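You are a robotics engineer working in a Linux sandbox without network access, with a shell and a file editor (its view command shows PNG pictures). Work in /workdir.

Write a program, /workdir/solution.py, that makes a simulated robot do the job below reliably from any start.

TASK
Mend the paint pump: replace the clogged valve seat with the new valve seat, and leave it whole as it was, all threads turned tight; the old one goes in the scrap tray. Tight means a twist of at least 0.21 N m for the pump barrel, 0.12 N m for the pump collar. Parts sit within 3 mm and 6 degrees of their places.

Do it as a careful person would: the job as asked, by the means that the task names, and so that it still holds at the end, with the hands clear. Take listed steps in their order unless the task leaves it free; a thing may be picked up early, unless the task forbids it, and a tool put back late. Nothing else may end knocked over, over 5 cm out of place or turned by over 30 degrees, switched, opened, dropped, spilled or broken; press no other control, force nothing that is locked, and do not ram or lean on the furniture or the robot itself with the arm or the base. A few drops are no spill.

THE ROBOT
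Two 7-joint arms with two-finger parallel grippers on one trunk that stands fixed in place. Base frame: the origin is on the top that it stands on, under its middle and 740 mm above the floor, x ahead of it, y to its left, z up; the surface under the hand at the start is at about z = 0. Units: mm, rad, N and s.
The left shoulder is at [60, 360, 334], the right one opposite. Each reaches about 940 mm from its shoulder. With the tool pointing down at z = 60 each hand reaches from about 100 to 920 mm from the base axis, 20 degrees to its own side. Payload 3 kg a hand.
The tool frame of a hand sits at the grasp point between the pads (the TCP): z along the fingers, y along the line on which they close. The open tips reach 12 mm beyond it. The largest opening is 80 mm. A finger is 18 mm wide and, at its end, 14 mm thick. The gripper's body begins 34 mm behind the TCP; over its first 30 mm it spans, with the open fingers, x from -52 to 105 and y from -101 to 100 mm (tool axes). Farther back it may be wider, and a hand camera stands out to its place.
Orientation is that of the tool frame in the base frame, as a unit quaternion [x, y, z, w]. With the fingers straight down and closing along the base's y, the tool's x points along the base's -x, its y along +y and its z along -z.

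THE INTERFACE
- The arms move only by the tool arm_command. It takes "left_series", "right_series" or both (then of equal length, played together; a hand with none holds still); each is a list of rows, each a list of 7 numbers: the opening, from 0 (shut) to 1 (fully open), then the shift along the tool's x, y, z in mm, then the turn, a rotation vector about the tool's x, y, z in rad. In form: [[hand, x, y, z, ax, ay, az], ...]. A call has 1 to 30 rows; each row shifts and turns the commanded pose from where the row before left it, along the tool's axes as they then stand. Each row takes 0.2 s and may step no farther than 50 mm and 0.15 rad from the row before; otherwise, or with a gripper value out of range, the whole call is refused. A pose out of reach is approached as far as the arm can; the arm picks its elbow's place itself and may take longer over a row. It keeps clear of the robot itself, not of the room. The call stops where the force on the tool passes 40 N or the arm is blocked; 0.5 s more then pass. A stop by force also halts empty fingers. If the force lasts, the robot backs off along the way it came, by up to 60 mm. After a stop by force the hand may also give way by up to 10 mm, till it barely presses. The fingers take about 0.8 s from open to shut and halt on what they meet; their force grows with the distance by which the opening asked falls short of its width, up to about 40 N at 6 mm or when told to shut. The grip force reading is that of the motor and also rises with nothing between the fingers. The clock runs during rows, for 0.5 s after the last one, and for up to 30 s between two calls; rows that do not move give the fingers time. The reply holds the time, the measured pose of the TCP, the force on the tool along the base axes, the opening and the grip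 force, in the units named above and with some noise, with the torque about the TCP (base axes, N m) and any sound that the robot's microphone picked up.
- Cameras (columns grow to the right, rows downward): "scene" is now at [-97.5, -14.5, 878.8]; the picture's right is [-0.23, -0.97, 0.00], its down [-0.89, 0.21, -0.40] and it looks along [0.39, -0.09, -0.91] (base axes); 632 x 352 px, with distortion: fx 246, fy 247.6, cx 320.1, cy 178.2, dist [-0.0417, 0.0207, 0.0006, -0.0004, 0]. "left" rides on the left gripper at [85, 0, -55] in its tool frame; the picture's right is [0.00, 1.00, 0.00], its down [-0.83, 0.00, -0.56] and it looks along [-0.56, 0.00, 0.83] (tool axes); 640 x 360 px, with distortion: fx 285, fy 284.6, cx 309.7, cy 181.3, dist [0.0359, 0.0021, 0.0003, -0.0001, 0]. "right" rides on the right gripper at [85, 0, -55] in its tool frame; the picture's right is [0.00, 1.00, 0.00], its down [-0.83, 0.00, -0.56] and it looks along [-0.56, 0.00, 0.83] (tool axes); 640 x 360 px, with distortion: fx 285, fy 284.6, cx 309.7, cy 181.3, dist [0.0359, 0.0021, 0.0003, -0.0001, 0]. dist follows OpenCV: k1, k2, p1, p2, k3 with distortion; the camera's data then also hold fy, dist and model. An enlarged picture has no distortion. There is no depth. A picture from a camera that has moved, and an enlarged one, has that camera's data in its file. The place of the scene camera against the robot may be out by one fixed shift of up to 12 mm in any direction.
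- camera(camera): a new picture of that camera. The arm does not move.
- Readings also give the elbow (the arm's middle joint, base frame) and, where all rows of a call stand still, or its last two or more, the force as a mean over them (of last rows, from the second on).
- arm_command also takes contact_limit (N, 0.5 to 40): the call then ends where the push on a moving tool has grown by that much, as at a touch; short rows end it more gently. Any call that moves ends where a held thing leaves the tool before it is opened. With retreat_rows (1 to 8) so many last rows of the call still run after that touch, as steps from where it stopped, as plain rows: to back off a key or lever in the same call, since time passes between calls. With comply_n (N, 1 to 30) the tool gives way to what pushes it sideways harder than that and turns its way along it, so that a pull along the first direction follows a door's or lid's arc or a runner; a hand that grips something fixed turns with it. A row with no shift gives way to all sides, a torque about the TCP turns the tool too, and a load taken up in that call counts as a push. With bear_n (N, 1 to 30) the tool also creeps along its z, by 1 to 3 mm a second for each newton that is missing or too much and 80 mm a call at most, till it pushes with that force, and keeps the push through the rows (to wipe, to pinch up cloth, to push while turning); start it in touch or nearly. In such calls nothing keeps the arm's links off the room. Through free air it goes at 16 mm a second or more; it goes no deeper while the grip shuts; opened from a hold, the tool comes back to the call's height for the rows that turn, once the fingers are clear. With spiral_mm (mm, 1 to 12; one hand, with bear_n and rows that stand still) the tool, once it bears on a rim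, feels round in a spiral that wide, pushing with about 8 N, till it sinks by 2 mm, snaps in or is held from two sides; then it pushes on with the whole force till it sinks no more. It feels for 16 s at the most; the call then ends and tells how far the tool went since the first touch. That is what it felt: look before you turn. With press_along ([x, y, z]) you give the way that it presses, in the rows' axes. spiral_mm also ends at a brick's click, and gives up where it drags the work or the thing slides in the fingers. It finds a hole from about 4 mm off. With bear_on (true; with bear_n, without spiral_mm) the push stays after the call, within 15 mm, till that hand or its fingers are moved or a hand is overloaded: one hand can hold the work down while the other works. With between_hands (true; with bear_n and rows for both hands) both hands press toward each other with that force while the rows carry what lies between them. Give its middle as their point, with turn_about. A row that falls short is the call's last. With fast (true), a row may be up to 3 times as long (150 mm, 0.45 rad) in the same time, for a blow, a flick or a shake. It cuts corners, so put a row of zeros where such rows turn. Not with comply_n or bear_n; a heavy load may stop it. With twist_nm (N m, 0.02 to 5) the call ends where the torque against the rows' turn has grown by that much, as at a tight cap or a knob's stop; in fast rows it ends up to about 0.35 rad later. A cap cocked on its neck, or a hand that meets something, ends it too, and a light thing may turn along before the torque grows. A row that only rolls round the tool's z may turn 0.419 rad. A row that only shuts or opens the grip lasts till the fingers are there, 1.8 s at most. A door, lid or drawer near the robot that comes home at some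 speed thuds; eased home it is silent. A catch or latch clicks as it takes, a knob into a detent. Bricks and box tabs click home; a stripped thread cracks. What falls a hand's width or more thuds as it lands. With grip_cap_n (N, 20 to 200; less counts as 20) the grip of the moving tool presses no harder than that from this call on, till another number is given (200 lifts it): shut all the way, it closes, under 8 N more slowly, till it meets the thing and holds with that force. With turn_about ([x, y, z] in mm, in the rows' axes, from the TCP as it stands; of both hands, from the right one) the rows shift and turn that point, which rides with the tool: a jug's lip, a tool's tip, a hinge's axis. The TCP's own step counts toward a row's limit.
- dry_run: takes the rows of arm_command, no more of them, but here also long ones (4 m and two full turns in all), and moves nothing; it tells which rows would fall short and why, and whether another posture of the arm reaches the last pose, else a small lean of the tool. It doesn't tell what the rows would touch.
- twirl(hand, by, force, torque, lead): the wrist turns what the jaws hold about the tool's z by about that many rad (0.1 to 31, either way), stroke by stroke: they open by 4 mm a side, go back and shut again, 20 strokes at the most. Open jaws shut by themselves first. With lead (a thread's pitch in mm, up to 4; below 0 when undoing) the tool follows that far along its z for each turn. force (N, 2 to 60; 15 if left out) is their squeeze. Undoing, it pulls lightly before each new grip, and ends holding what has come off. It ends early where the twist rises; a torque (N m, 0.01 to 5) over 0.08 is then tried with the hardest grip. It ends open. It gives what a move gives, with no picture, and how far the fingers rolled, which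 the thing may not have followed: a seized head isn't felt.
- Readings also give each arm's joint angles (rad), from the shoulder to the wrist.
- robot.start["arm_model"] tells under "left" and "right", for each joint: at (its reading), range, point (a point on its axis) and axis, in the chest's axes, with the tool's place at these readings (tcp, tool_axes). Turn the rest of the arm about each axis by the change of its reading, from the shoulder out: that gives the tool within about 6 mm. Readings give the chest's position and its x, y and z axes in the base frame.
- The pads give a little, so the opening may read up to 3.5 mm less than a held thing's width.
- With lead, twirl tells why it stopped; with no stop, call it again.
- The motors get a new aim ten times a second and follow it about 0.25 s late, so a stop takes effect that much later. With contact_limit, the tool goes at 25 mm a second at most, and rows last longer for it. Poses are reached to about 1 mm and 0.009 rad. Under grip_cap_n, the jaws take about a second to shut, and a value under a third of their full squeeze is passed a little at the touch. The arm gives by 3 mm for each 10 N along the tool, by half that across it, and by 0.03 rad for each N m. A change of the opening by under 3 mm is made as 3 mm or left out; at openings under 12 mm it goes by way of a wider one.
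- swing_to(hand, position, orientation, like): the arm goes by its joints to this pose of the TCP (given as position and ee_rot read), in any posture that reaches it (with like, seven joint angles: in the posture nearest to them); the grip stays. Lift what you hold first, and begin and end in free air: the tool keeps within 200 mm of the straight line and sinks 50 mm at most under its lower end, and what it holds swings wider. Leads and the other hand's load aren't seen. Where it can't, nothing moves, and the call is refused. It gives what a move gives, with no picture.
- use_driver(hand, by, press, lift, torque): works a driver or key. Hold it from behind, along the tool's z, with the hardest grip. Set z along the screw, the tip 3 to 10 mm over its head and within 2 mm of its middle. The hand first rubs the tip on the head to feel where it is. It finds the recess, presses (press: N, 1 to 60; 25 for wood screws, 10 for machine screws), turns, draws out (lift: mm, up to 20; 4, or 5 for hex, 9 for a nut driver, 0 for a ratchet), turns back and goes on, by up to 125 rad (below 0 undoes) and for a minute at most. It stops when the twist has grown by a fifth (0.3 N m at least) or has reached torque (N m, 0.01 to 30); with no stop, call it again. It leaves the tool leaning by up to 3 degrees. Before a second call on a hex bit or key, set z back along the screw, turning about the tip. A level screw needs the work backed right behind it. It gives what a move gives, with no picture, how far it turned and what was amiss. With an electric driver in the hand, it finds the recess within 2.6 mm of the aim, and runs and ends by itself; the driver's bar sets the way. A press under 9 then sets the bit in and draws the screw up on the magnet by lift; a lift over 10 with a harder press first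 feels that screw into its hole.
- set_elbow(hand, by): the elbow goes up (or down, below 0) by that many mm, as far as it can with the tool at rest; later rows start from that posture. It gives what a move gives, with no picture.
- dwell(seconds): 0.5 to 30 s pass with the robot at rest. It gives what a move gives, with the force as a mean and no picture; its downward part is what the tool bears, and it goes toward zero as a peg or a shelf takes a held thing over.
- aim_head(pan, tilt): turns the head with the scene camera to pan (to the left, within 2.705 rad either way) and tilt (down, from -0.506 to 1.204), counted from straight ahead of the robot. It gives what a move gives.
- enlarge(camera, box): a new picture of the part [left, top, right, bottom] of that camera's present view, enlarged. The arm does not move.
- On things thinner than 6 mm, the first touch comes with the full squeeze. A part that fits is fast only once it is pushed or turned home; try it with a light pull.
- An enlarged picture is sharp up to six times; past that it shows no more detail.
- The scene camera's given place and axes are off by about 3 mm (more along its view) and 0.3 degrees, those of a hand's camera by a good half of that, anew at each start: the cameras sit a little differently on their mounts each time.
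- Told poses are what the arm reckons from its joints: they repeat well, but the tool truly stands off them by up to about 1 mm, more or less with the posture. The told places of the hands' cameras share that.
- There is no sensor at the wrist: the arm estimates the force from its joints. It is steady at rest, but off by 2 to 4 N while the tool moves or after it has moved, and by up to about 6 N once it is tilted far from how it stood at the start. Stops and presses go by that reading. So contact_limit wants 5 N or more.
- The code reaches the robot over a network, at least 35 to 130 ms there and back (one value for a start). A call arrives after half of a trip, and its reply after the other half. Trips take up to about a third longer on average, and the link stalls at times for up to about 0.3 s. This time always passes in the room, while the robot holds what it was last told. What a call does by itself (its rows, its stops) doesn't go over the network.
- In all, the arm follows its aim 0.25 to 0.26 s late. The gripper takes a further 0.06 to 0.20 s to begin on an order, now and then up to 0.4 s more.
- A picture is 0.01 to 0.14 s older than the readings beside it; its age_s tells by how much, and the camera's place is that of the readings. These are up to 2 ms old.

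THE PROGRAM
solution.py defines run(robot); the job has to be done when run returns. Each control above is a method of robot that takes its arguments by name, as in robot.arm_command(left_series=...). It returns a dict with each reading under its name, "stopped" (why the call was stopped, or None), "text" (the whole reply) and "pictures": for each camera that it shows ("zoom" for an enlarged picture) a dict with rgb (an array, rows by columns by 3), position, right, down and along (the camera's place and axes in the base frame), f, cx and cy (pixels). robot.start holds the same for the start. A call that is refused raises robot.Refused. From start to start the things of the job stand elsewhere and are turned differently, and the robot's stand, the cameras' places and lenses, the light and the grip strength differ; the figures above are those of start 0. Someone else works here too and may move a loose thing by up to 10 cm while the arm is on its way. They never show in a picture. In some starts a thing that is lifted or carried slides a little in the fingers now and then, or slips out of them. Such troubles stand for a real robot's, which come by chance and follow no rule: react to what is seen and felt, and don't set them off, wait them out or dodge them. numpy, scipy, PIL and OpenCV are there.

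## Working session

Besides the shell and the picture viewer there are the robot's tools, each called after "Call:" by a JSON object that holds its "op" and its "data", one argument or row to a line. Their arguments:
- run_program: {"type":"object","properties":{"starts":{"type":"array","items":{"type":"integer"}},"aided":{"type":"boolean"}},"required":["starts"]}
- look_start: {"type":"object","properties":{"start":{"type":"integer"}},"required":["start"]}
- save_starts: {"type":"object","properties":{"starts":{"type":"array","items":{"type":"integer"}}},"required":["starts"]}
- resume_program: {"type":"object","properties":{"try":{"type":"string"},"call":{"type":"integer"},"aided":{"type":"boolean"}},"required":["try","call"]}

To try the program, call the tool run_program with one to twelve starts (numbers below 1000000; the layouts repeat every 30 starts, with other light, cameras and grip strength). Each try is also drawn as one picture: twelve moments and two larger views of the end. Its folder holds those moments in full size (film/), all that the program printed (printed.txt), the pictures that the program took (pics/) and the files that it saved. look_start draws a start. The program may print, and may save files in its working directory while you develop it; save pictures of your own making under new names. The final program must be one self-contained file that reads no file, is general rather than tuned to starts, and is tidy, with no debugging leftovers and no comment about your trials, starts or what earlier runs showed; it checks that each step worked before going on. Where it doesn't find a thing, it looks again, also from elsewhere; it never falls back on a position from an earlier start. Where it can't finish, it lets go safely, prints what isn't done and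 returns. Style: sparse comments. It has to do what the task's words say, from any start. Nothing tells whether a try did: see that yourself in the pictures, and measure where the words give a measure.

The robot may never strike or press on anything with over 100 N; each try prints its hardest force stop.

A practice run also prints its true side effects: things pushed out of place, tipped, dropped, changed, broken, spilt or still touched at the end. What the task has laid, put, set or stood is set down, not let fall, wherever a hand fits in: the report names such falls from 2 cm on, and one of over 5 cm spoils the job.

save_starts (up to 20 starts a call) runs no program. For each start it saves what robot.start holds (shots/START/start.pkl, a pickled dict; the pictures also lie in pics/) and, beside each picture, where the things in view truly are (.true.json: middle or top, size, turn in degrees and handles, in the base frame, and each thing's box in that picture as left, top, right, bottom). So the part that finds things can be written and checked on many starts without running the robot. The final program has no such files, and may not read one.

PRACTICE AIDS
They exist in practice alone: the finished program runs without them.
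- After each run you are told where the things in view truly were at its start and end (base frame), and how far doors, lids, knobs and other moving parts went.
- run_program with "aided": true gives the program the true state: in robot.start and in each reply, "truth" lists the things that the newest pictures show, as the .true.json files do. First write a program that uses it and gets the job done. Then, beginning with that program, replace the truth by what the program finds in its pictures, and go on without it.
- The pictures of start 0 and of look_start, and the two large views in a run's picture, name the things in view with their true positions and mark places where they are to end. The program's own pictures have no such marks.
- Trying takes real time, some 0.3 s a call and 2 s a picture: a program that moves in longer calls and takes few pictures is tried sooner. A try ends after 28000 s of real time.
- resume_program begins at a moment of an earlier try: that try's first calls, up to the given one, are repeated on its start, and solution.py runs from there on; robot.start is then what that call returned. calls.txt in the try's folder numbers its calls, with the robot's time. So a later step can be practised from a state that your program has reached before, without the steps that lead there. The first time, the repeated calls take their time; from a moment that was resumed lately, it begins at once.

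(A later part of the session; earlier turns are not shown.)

```bash
cd /workdir && ls && wc -l dev/*.py && cat dev/p1_geo.py dev/p0_log.py dev/p2_shape.py
```

```text
dev
pics
runs
shots
solution.py
start0
   302 dev/a1.py
   293 dev/a1base.py
   310 dev/a2.py
     7 dev/build.py
    17 dev/e1.py
    31 dev/e10.py
    44 dev/e11.py
    26 dev/e2.py
    13 dev/e3.py
    24 dev/e4.py
    27 dev/e5.py
     6 dev/e6.py
    21 dev/e7.py
    23 dev/e8.py
    18 dev/e9.py
    38 dev/fake.py
    38 dev/kin.py
    62 dev/lib0.py
    11 dev/mont.py
    24 dev/p0_log.py
    68 dev/p1_geo.py
   140 dev/p2_shape.py
   160 dev/p3_vis.py
   218 dev/p4_arm.py
    94 dev/p5_find.py
   636 dev/p6_job.py
    42 dev/vt.py
    26 dev/x1.py
  2719 total
"""Mend the paint pump: swap the clogged valve seat for the new one.

The barrel comes off with collar, plunger and head still on it. The small parts wait on the
tub's lid while the seat is changed. Lengths are in mm, angles in rad, in the base frame.
"""
import cv2
import numpy as np
from scipy.spatial.transform import Rotation

UP = np.array([0.0, 0.0, 1.0])
LEVEL = np.eye(3)
TAU = 2 * np.pi


class Failed(Exception):
    """The job cannot go on."""


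class Dropped(Exception):
    """What the hand held has left the fingers."""


def norm(v):
    return float(np.linalg.norm(v))


def unit(v):
    return np.asarray(v, float) / norm(v)


def wrap(angle):
    return (angle + np.pi) % TAU - np.pi


def bearing(v):
    return float(np.arctan2(v[1], v[0]))


def toward(angle):
    return np.array([np.cos(angle), np.sin(angle), 0.0])


def at_height(p, z):
    return np.array([p[0], p[1], z], float)


def turn(vector):
    angle = norm(vector)
    if angle < 1e-12:
        return LEVEL
    x, y, z = np.asarray(vector) / angle
    k = np.array([[0, -z, y], [z, 0, -x], [-y, x, 0]])
    return LEVEL + np.sin(angle) * k + (1 - np.cos(angle)) * k @ k


def turn_vector(rotation):
    return Rotation.from_matrix(rotation).as_rotvec()


def lean(axes):
    return float(np.arccos(np.clip(axes[2, 2], -1, 1)))


def tool_down(side, tilt=0.0):
    """Tool axes for a hand that leans toward the bearing `side`, its camera on top."""
    return turn(UP * side) @ np.diag([-1.0, 1.0, -1.0]) @ turn([0, tilt, 0])


import pickle, time
np.set_printoptions(precision=2, suppress=True, linewidth=200)
class Log:
    def __init__(s): s.shots=[]; s.tag=''; s.T={}; s.t=0; s.job=None
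    def __call__(s,*a):
        with open('log.txt','a') as f: print(f'{s.t:6.1f}',*a,file=f)
    def note(s,r):
        s.t=r.get('time_s',s.t)
        for o in r.get('truth') or []: s.T[o['name']]=o
    def step(s,a,r,n,opt):
        s.note(r)
        extra=[l[:140] for l in r['text'].split('\n') if not l.startswith(('left_','right_','chest','head pan','time_s','left joints','right joints'))]
        s(f"    . {a.name[0]} n={n} p={a.p.round(1)} s={np.degrees(a.pose[3:]).round(1)} w={a.width} f={a.force} tz={a.torque[2]} q3={a.joints[2]:.2f}",opt or '',extra or '')
    def shot(s,cam,r):
        s.note(r); p=dict(r['pictures']['zoom']); p['png']=cv2.imencode('.jpg',p.pop('rgb'),[1,97])[1]
        d=dict(tag=s.tag,cam=cam,pic=p,truth=r.get('truth'),t=s.t,read={k:v for k,v in r.items() if k.startswith(cam)})
        s.shots.append(1)
        with open('shots.pkl','ab') as f: pickle.dump(d,f)
        s(f'    shot {len(s.shots)-1} {cam} {s.tag}')
    def truth(s,*names):
        return [(n,s.T[n]['centre'],s.T[n].get('yaw'),s.T[n].get('tilt')) for n in names if n in s.T and 'centre' in s.T[n]]
LOG=Log()


class Solid:
    """A turned shape, from closed (radius, height) profiles that run upward on the outside."""
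    GRAIN = 4

    def __init__(self, *profiles):
        self.profiles = [np.array(p, float) for p in profiles]
        self.radius, self.height = np.vstack(self.profiles).max(0)
        size = (np.array([self.height, self.radius]) * self.GRAIN + 6).astype(int)
        body = np.zeros(size, np.uint8)
        for p in self.profiles:
            cv2.fillPoly(body, [np.round((p + [0, 0.5]) * self.GRAIN).astype(np.int32)], 1)
        self.body = cv2.erode(body, np.ones((3, 3), np.uint8)) > 0
        rims = []
        for r, z in np.unique(np.vstack(self.profiles), axis=0):
            a = np.linspace(0, TAU, int(min(5 * r, 100 + r)), endpoint=False)
            c, s = np.cos(a), np.sin(a)
            rims.append(np.c_[r * c, r * s, z + 0 * a, -s, c, 0 * a])
        self.rims = np.vstack(rims)

    def carrying(self, other, height):
        return Solid(*self.profiles, *(p + [0, height] for p in other.profiles))

    def hides(self, points, eye):
        rays = eye - points
        far = np.linalg.norm(rays, axis=1)[:, None]
        rays = rays / far
        span = np.hypot(self.radius, self.height / 2)
        middle = ((UP * self.height / 2 - points) * rays).sum(1)[:, None]
        first, last = np.clip(middle - span, 0.6, far), np.clip(middle + span, 0.6, far)
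        p = points[:, None] + rays[:, None] * (first + np.linspace(0, 1, 44) ** 1.6 * (last - first))[..., None]
        rows = np.clip((p[..., 2] + 0.5) * self.GRAIN + 0.5, 0, self.body.shape[0] - 1).astype(int)
        cols = np.minimum(np.hypot(p[..., 0], p[..., 1]) * self.GRAIN + 0.5, self.body.shape[1] - 1)
        return self.body[rows, cols.astype(int)].any(1)

    def outline(self, eye):
        """Points and directions of the rims and flanks that show from `eye`, in the shape's axes."""
        lines = [self.rims]
        for p in self.profiles:
            for (r0, z0), (r1, z1) in zip(p, p[1:]):
                if z1 - z0 < 2:
                    continue
                c = (r0 + (r1 - r0) / (z1 - z0) * (eye[2] - z0)) / max(norm(eye[:2]), 1e-6)
                t = np.linspace(0.1, 0.9, int(min(z1 - z0, 40)))[:, None]
                for side in (1, -1) if abs(c) < 1 else ():
                    out = toward(bearing(eye) + side * np.arccos(c))
                    a, b = out * r0 + UP * z0, out * r1 + UP * z1
                    lines.append(np.c_[a + t * (b - a), np.tile(unit(b - a), (len(t), 1))])
        lines = np.vstack(lines)
        lines = lines[~self.hides(lines[:, :3], eye)]
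        return lines[:, :3], lines[:, 3:]


def beyond(sides):
    """Signed distance from a box, given the distances past each pair of its faces."""
    return np.linalg.norm(np.maximum(sides, 0), axis=-1) + np.minimum(sides.max(-1), 0)


class Body:
    """A turned shape at a place."""

    def __init__(self, solid, foot, axes=LEVEL):
        self.solid, self.foot, self.axes = solid, np.array(foot, float), axes

    def at(self, height):
        return self.foot + self.axes[:, 2] * height

    def moved(self, shift, tilt=(0, 0, 0), pivot=0.0):
        axes = turn(tilt) @ self.axes
        return Body(self.solid, self.at(pivot) + shift - axes[:, 2] * pivot, axes)

    def skin(self):
        return self.solid.rims[::4, :3] @ self.axes.T + self.foot

    def hides(self, points, eye):
        return self.solid.hides((points - self.foot) @ self.axes, (eye - self.foot) @ self.axes)

    def gap(self, points):
        p = (points - self.foot) @ self.axes
        r, z = np.hypot(p[:, 0], p[:, 1]), p[:, 2]
        return np.min([beyond(np.c_[r - q[:, 0].max(), np.maximum(z - q[:, 1].max(), q[:, 1].min() - z)])
                       for q in self.solid.profiles], 0)


def resting(solid, point, ground, tilt=0.0, heading=0.0):
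    """A body that lies on the ground with its middle over `point`, its top tilted toward `heading`."""
    axes = turn(UP * heading) @ turn([0, tilt, 0])
    lowest = (np.vstack(solid.profiles) @ [-np.sin(tilt), np.cos(tilt)]).min()
    return Body(solid, at_height(point - axes[:, 2] * solid.height / 2, ground - lowest), axes)


class Slab:
    """A box, from its extents along its own axes."""

    def __init__(self, extents, origin=np.zeros(3), axes=LEVEL):
        self.extents, self.origin, self.axes = np.array(extents, float), origin, axes
        self.middle, self.half = origin + axes @ self.extents.mean(1), np.ptp(self.extents, axis=1) / 2

    def gap(self, points):
        return beyond(np.abs((points - self.middle) @ self.axes) - self.half)

    def hides(self, points, eye):
        start, rays = (points - self.middle) @ self.axes, (eye - points) @ self.axes + 1e-9
        a, b = (-self.half - start) / rays, (self.half - start) / rays
        return np.maximum(np.minimum(a, b).max(1), 0) < np.minimum(np.maximum(a, b).min(1), 1)

    def skin(self, step):
        lines = [np.linspace(-1, 1, int(np.ceil(2 * h / step)) + 1) for h in self.half]
        grid = np.stack(np.meshgrid(*lines), -1).reshape(-1, 3)
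        return self.middle + grid[np.abs(grid).max(1) == 1] * self.half @ self.axes.T


class Balls:
    def __init__(self, centres, radii):
        self.centres, self.radii = centres, radii

    def gap(self, points):
        return (np.linalg.norm(points[:, None] - self.centres, axis=2) - self.radii).min(1)


def drum(radius, low, high):
    return [(0, low), (radius, low), (radius, high), (0, high)]


LID, NECK, BOSS, PITCH = 124.0, 144.0, 132.0, 3.0
TUB = Solid([(0, 106), (78.7, 106), (78.7, 123.3), (0, 124)],
            [(0, 124), (22.8, 124), (21.9, 132), (0, 132)],
            [(8.5, 132), (15.4, 132), (15.4, 142.2), (13.2, 144), (8.5, 144)])
POT = Solid(drum(77, 0, 106))
SEAT = Solid([(5.5, 0), (7.2, 0), (8.1, 1), (8.1, 8), (12.4, 8), (12.4, 11), (9.2, 11), (9.2, 19), (8.3, 20),
              (5.5, 20)])
POPPET = Solid([(0, 0), (4.1, 0), (5.2, 1), (5.2, 6), (7.7, 6), (7.7, 16), (6, 18), (0, 18)])
CAGE = Solid([(0, 23), (9.7, 23), (9.7, 0), (12.45, 0), (12.45, 25.5), (11.1, 27), (0, 27)],
             [(0, 27), (6.9, 27), (6.9, 33), (5.35, 35), (0, 35)])
SPRING = Solid([(8.3, 0), (10, 0), (10, 30), (8.3, 30)])
BARREL = Solid([(0, 12), (15.5, 12), (15.5, 0), (19.4, 0), (19.4, 82), (0, 82)], drum(21.9, 82, 98))
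HEAD = Solid(drum(15, 0, 24), drum(18, 24, 28))
POST = Solid(drum(70, 0, 50), drum(42, 50, 800))
BASE = Solid(drum(100, 0, 420))
```

```bash
cd /workdir && cat dev/p3_vis.py dev/p4_arm.py
```

```text
# hue, its spread, least saturation
YELLOW, BROWN, BLUE, TEAL, RED = (51, 14, 0.5), (31, 14, 0.42), (222, 20, 0.35), (180, 22, 0.33), (356, 16, 0.35)


class View:
    """An enlarged picture; `mount` corrects the camera's told place and axes, in its own axes."""

    def __init__(self, picture, mount=np.zeros(6)):
        self.rgb = np.asarray(picture['rgb'], np.float32)
        self.f, self.centre = picture['f'], np.array([picture['cx'], picture['cy']])
        self.told = np.array(picture['position'], float)
        u, _, vt = np.linalg.svd(np.array([picture[k] for k in ('right', 'down', 'along')], float).T)
        self.told_axes = u @ vt
        self.size = np.array(self.rgb.shape[1::-1])
        self.soft = cv2.GaussianBlur(np.sqrt(self.rgb + 12), (0, 0), 1.0)
        self.fields, self.blockers = {}, []
        self.remount(mount)

    def remount(self, mount):
        self.eye = self.told + self.told_axes @ mount[:3]
        self.axes = self.told_axes @ turn(mount[3:])
        return self

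    def project(self, points):
        p = (points - self.eye) @ self.axes
        return self.centre + self.f * p[..., :2] / np.maximum(p[..., 2:], 1.0)

    def on_level(self, pixels, z):
        xy = (np.asarray(pixels, float) - self.centre) / self.f
        rays = np.concatenate([xy, np.ones_like(xy[..., :1])], -1) @ self.axes.T
        return self.eye + rays * (z - self.eye[2]) / np.minimum(rays[..., 2:], -1e-3)

    def scale(self, point):
        return self.f / max((point - self.eye) @ self.axes[:, 2], 1.0)

    def shows(self, pixels, margin=2):
        return ((pixels > margin) & (pixels < self.size - 1 - margin)).all(-1)

    def mask(self, colour):
        hue, spread, least = colour
        h, s, v = cv2.split(cv2.cvtColor(cv2.GaussianBlur(self.rgb, (0, 0), 0.7) / 255, cv2.COLOR_RGB2HSV))
        return ((np.abs((h - hue + 180) % 360 - 180) < spread) & (s > least) & (v > 0.08)).astype(np.float32)

    def sample(self, image, points):
        return pick(image, self.project(points))

    def field(self, blur):
        """Direction of the edges as a doubled angle, of length near 1 on a clear edge."""
        blur = max(1.0, 2 ** (round(2 * np.log2(blur)) / 2))
        if blur not in self.fields:
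            image = cv2.GaussianBlur(self.soft, (0, 0), 0.6 * blur)
            gx, gy = cv2.Sobel(image, -1, 1, 0), cv2.Sobel(image, -1, 0, 1)
            xx, yy, xy = (gx * gx).sum(2), (gy * gy).sum(2), (gx * gy).sum(2)
            floor = 6 * np.median(xx + yy) + 0.6 / blur ** 2
            self.fields[blur] = np.dstack([xx - yy, 2 * xy]) / (xx + yy + floor)[..., None]
        return self.fields[blur]

    def sees(self, points, but=None):
        seen = self.shows(self.project(points)) & ((points - self.eye) @ self.axes[:, 2] > 5)
        for blocker in self.blockers:
            if getattr(blocker, 'solid', self) is not but:
                seen &= ~blocker.hides(points, self.eye)
        return seen

    def trace(self, body):
        """The visible outline: points in the body's axes, their pixels and the normals there."""
        local, along = body.solid.outline((self.eye - body.foot) @ body.axes)
        points = local @ body.axes.T + body.foot
        pixels = self.project(points)
        d = self.project(points + 0.05 * along @ body.axes.T) - pixels
        normals = d[:, ::-1] * [1, -1] / (np.linalg.norm(d, axis=1)[:, None] + 1e-9)
        keep = self.sees(points, body.solid)
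        return local[keep], pixels[keep], normals[keep]

    def match(self, body, shifts=np.zeros((1, 3)), slack=0.0):
        """How well the outline lies on edges (at most 1), for each shift of the body."""
        local, _, normals = self.trace(body)
        if len(local) < 20:
            return np.zeros(len(shifts))
        every = 1 + len(local) * len(shifts) // 250000
        points = (local @ body.axes.T + body.foot)[::every]
        blur = slack * self.scale(points.mean(0))
        return self.agreement(self.project(points + shifts[:, None]), normals[::every], blur).mean(1)

    def agreement(self, pixels, normals, blur):
        x, y = np.moveaxis(normals, -1, 0)
        return (pick(self.field(max(1.0, blur)), pixels) * np.stack([x * x - y * y, 2 * x * y], -1)).sum(-1)

    def edges(self, pixels, normals, reach):
        """Offset of the nearest clear edge along each normal, and how far it can be trusted."""
        t = np.arange(-np.ceil(reach) - 2, np.ceil(reach) + 2.1, 0.5)
        along = normals[:, ::-1] * [1, -1]
        line = pixels[:, None] + normals[:, None] * t[:, None]
        line = sum(pick(self.soft, line + k * along[:, None]) for k in (-1.5, 0, 1.5)) / 3
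        rise = np.linalg.norm(line[:, 4:] - line[:, :-4], axis=2)
        t = t[2:-2]
        peak = (rise[:, 1:-1] >= rise[:, :-2]) & (rise[:, 1:-1] > rise[:, 2:])
        merit = peak * np.sqrt(rise[:, 1:-1]) * np.exp(-(t[1:-1] / reach) ** 2)
        i, k = np.arange(len(pixels)), merit.argmax(1) + 1
        a, b, c = rise[i, k - 1], rise[i, k], rise[i, k + 1]
        offset = t[k] + 0.25 * np.clip((c - a) / np.maximum(2 * b - a - c, 1e-6), -1, 1)
        return offset, peak.any(1) * b ** 2 / (b ** 2 + 0.5 ** 2)


def pick(image, pixels):
    flat = pixels.reshape(-1, 2).astype(np.float32)
    padded = np.pad(flat, ((0, -len(flat) % 256), (0, 0))).reshape(-1, 256, 2)
    values = cv2.remap(image, padded, None, cv2.INTER_LINEAR)
    return values.reshape(-1, *image.shape[2:])[:len(flat)].reshape(pixels.shape[:-1] + image.shape[2:])


def fit(scene, spread, reaches=(1.2, 0.8, 0.5, 0.35, 0.35)):
    """Find the x, near 0 within `spread`, that lays the outlines on the edges.

    scene(x) yields pairs of a view and a body.
    """
    spread = np.array(spread, float)
    x = np.zeros(len(spread))
    for reach in reaches:
        traces, gaps, trust = [], [], []
        for view, body in scene(x):
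            local, pixels, normals = view.trace(body)
            traces.append((local, pixels, normals))
            if len(local):
                span = np.clip(reach * view.scale(body.at(local[:, 2].mean())), 1.5, 14)
                offset, weight = view.edges(pixels, normals, span)
                gaps.append(offset)
                trust.append(np.c_[weight, np.full(len(local), 0.35 * span)])
        if not gaps:
            break
        gaps, (weight, width) = np.concatenate(gaps), np.vstack(trust).T
        slope = np.array([np.concatenate([
            ((view.project(local @ body.axes.T + body.foot) - pixels) * normals).sum(1)
            for (view, body), (local, pixels, normals) in zip(scene(x + d), traces)])
            for d in np.diag(spread) * 0.01]).T * 100
        step = np.zeros(len(x))
        for k in range(6):
            w = 0.3 * weight / width ** 2 / (1 + ((gaps - slope @ step) / (width * (1 + (k < 2)))) ** 2) ** 2
            step = np.linalg.solve(slope.T * w @ slope + np.eye(len(x)), slope.T * w @ gaps - x / spread)
        x = x + step * spread
    return x


def disc(radius, step):
    r = np.arange(-int(radius / step), int(radius / step) + 1) * step
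    grid = np.stack(np.meshgrid(r, r, [0.0]), -1).reshape(-1, 3)
    return grid[np.linalg.norm(grid, axis=1) <= radius]


def place(view, body, radius):
    """The body at its best level shift within `radius`, and how well it matches there."""
    while radius > 0.8:
        step = max(0.35, radius / 14)
        shifts = disc(radius, step)
        body = body.moved(shifts[view.match(body, shifts, slack=0.6 * step).argmax()])
        radius = 2 * step
    body = body.moved([*fit(lambda x: [(view, body.moved([*x, 0]))], [1, 1], (0.7, 0.45, 0.35)), 0])
    return body, view.match(body)[0]


HAND = np.vstack([Slab([(-24, 24), (-101, 101), (-100, -34)]).skin(16),
                  Slab([(-52, -28), (-16, 16), (-87, -46)]).skin(14),
                  Slab([(-11, 11), (-22, 22), (-15, 15)], np.array([93, 0, -69]), turn([0, -0.6, 0])).skin(14),
                  Slab([(28, 82), (-12, 12), (-97, -75)]).skin(20)])


def fingers(width, origin=np.zeros(3), axes=LEVEL):
    return [Slab([x, sorted(side * (width / 2 + np.array(y))), z], origin, axes) for side in (1, -1)
            for x, y, z in (((-9, 9), (0, 14), (-12, 12)), ((-10, 10), (4, 28), (-34, -12)))]


def pose_at(p, side, tilt=0.0):
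    return np.array([*p[:3], side, tilt], float)


def shifted(pose, shift):
    return pose_at(pose[:3] + shift, *pose[3:])


class Arm:
    """One arm. A pose is the tool's place, the side its hand leans to, and its tilt."""

    def __init__(self, robot, name):
        self.robot, self.name = robot, name
        model, chest = robot.start['arm_model'][name], np.array(robot.start['chest position'])
        self.zero, self.limits = np.array(model['at']), np.array(model['range'])
        self.pivots, self.lines = np.array(model['point']) + chest, [unit(a) for a in model['axis']]
        self.tcp, self.tool = np.array(model['tcp']) + chest, np.array(model['tool_axes']).T
        self.base = at_height(self.pivots[0], 0)
        outward = np.sign(self.base[1])
        self.rest = pose_at(self.base + [240, 270 * outward, 450], outward * np.pi / 4)
        self.mount, self.opening, self.load, self.held_width = np.zeros(6), 1.0, np.zeros((0, 3)), 0.0
        self.read(robot.start)
        lens = dict(robot.camera(camera=name)['pictures'][name])
        lens['position'] = np.array(lens['position']) - self.p
        self.lens = View({**lens, **{k: np.array(lens[k]) @ self.axes for k in ('position', 'right', 'down', 'along')}})

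    def read(self, reply):
        def get(key):
            return np.array(reply[f'{self.name}_{key}'], float)
        self.p, self.axes = get('position'), Rotation.from_quat(get('ee_rot')).as_matrix()
        self.joints, self.width = get('joint angles'), float(get('grip_width'))
        self.force, self.torque = get('force'), get('ft_torque')
        side = bearing(self.axes[:, 1]) - np.pi / 2
        self.pose = pose_at(self.p, side, np.arctan2(-self.axes[:, 2] @ toward(side), -self.axes[2, 2]))
        return reply

    def chain(self, joints):
        axes, shift, pivots, lines = LEVEL, np.zeros(3), [], []
        for pivot, line, angle in zip(self.pivots, self.lines, joints - self.zero):
            pivots.append(axes @ pivot + shift)
            lines.append(axes @ line)
            axes = axes @ turn(line * angle)
            shift = pivots[-1] - axes @ pivot
        return axes @ self.tcp + shift, axes @ self.tool, np.array(pivots), np.array(lines)

    def solve(self, pose, seed=None, margin=0.1):
        """Joint angles for a pose, with the elbow up, or None."""
        middle, half = self.limits.mean(1), np.ptp(self.limits, axis=1) / 2
        if seed is None:
            sense, out = np.sign(self.lines[0][2]), bearing(pose[:3] - self.base)
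            seed = [sense * out, 0.2, 0, 2.3, 0, 0.7, wrap(sense * (out - pose[3]) - middle[6]) + middle[6]]
        q, goal = np.array(seed, float), tool_down(*pose[3:])
        for _ in range(25):
            p, axes, pivots, lines = self.chain(q)
            miss = np.r_[(pose[:3] - p) / 300, turn_vector(goal @ axes.T)]
            if norm(miss) < 2e-3:
                return q if (np.abs(q - middle) < half - margin).all() and q[3] > 0.9 else None
            slope = np.vstack([np.cross(lines, p - pivots).T / 300, lines.T])
            ease = -0.1 * ((q - middle) / half) ** 5 - 0.3 * q * (np.arange(7) == 2)
            step = ease + slope.T @ np.linalg.solve(slope @ slope.T + 1e-4 * np.eye(6), miss - slope @ ease)
            q += step * min(1, 0.5 / np.abs(step).max())
        return None

    def links(self, joints, with_hand=False):
        p, axes, pivots, lines = self.chain(joints)
        balls = [(0, 0, -130, 52), (-50, 0, -140, 45), (0, 0, -170, 52), (0, 0, -212, 52)]
        if with_hand:
            balls += [(0, -60, -50, 70), (0, 60, -50, 70), (70, 0, -65, 55), (0, 0, -10, 45)]
        wrist, balls = pivots[5], np.array(balls, float)
        others = [wrist, wrist + 55 * lines[5], wrist - 55 * lines[5]]
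        others += [wrist + (pivots[3] - wrist) * k for k in (0.2, 0.4, 0.6, 0.8)]
        return Balls(np.vstack([balls[:, :3] @ axes.T + p, others]), np.r_[balls[:, 3], 60, 52, 52, [68] * 4])

    def hull(self, width):
        return np.vstack([HAND, *(f.skin(12) for f in fingers(width))])

    def gap(self, pose, joints, hull, obstacles):
        links = self.links(joints)
        points = np.vstack([hull @ tool_down(*pose[3:]).T + pose[:3], links.centres])
        radii = np.r_[np.zeros(len(hull)), links.radii]
        return min((o.gap(points) - radii).min() for o in obstacles)

    def room(self, poses, hull, obstacles, margin=0.15):
        """Least clearance over poses that follow one another; very low if one is out of reach."""
        least, joints = np.inf, None
        for pose in poses:
            joints = self.solve(pose, joints, margin)
            if joints is None:
                return -1000.0
            least = min(least, self.gap(pose, joints, hull, obstacles))
            if least < 0:
                break
        return least

    def sweep(self, a, b):
        """Poses from a to b, swinging round the arm's base."""
        ends = np.array([[norm((p[:3] - self.base)[:2]), bearing(p[:3] - self.base), *p[2:]] for p in (a, b)])
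        change = np.abs(ends[1] - ends[0])
        length = norm(change[:3] * [1, ends[:, 0].max(), 1])
        count = int(np.ceil(max(length / 35, norm(change[3:]) / 0.13, 1e-9)))
        return [pose_at(self.base + r * toward(angle) + UP * z, side, tilt)
                for r, angle, z, side, tilt in np.linspace(*ends, count + 1)[1:]]

    def detours(self, start, goal):
        yield []
        for z in range(int(max(start[2], goal[2])) + 20, 470, 45):
            yield [shifted(p, UP * (z - p[2])) for p in (start, goal)]
        chance = np.random.default_rng(0)
        for _ in range(60):
            ups = [shifted(p, UP * chance.uniform(0, max(340 - p[2], 0))) for p in (start, goal)]
            out = np.mean([bearing(p[:3] - self.base) for p in ups]) + chance.normal(0, 0.4)
            hub = self.base + toward(out) * chance.uniform(330, 600) + UP * chance.uniform(300, 480)
            yield [ups[0], pose_at(hub, (start[3] + goal[3]) / 2), ups[1]]

    def route(self, goal, obstacles):
        end = self.solve(goal)
        if end is None:
            return None
        hull, start = np.vstack([self.hull(self.width), self.load]), self.pose
        ends = [(p, min(self.gap(p, q, hull, obstacles), 7) - 2) for p, q in ((start, self.joints), (goal, end))]
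        sense = np.sign(self.lines[0][2])
        side = start[3] + sense * (end[0] - self.joints[0] - end[6] + self.joints[6])
        goal = pose_at(goal, side + wrap(goal[3] - side), goal[4])
        for stops in self.detours(start, goal):
            stops = [start, *stops, goal]
            path, joints = [p for a, b in zip(stops, stops[1:]) for p in self.sweep(a, b)], self.joints
            for pose in path:
                joints = self.solve(pose, joints, margin=0.03)
                need = min(15, *(gap + 0.1 * norm((pose - p)[:2]) for p, gap in ends))
                if joints is None or self.gap(pose, joints, hull, obstacles) < need:
                    break
            else:
                return path
        return None

    def command(self, rows, **options):
        series = [[self.opening, *map(float, row)] for row in rows]
        reply = self.read(self.robot.arm_command(**{self.name + '_series': series}, **options))
        LOG.step(self, reply, len(rows), options)  # debug
        if self.width < self.held_width - 5:
            self.load, self.held_width = self.load[:0], 0.0
            raise Dropped
        return reply

    def move(self, *poses, step=40.0, **options):
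        """Go through the poses in straight lines; True if the arm was stopped on the way."""
        ahead = [(pose[:3], tool_down(*pose[3:])) for pose in poses]
        for _ in range(len(ahead) + 20):
            p, axes, rows = self.p, self.axes, []
            while ahead and len(rows) < 30:
                shift, spin = ahead[0][0] - p, turn_vector(axes.T @ ahead[0][1])
                count = np.ceil(max(norm(shift) / step, norm(spin) / 0.145, 1e-9) - 1e-6)
                if count <= 1:
                    count, ahead = 1, ahead[1:]
                rows.append(np.r_[shift @ axes, spin] / count)
                p, axes = p + shift / count, axes @ turn(spin / count)
            if self.command(rows, **options)['stopped']:
                return True
            if not ahead:
                break
        return False

    def go(self, *poses, step=40.0):
        if self.move(*poses, step=step) or norm(self.p - poses[-1][:3]) > 12:
            raise Failed(f'the {self.name} arm was held up')

    def settle(self, pose, within=0.35):
        for _ in range(4):
            miss, spin = pose[:3] - self.p, turn_vector(self.axes.T @ tool_down(*pose[3:]))
            if norm(miss * [1, 1, 0.6]) < within and norm(spin) < 0.01:
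                break
            if norm(miss) > 3 or norm(spin) > 0.05:
                self.go(pose)
            else:
                self.command([np.r_[0.8 * miss @ self.axes, 0.6 * spin]])

    def travel(self, goal, obstacles):
        path = self.route(goal, obstacles)
        if path is None:
            raise Failed(f'the {self.name} arm finds no clear way')
        self.go(*path)
        self.settle(goal, 1.5)

    def open(self, width):
        self.opening, self.load, self.held_width = min(1.0, width / 80), self.load[:0], 0.0
        self.command([np.zeros(6)])

    def shut(self):
        self.opening = 0.0
        self.command([np.zeros(6)])
        return self.width

    def look(self, point, radius):
        """An enlarged picture round a point."""
        view = enlarged(self.robot, self.name, self.lens, (point - self.p) @ self.axes, radius, self.mount)
        view.blockers = fingers(self.width - 2, self.p, self.axes)
        return view


def enlarged(robot, camera, view, point, radius, mount):
    half = view.size * np.clip(radius * view.scale(point) / view.size[1], 1 / 12, 0.5)
    middle = np.clip(view.project(point), half, view.size - half)
    reply = robot.enlarge(camera=camera, box=[int(round(v)) for v in (*(middle - half), *(middle + half))])
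    LOG.shot(camera, reply)  # debug
    return View(reply['pictures']['zoom'], mount)
```

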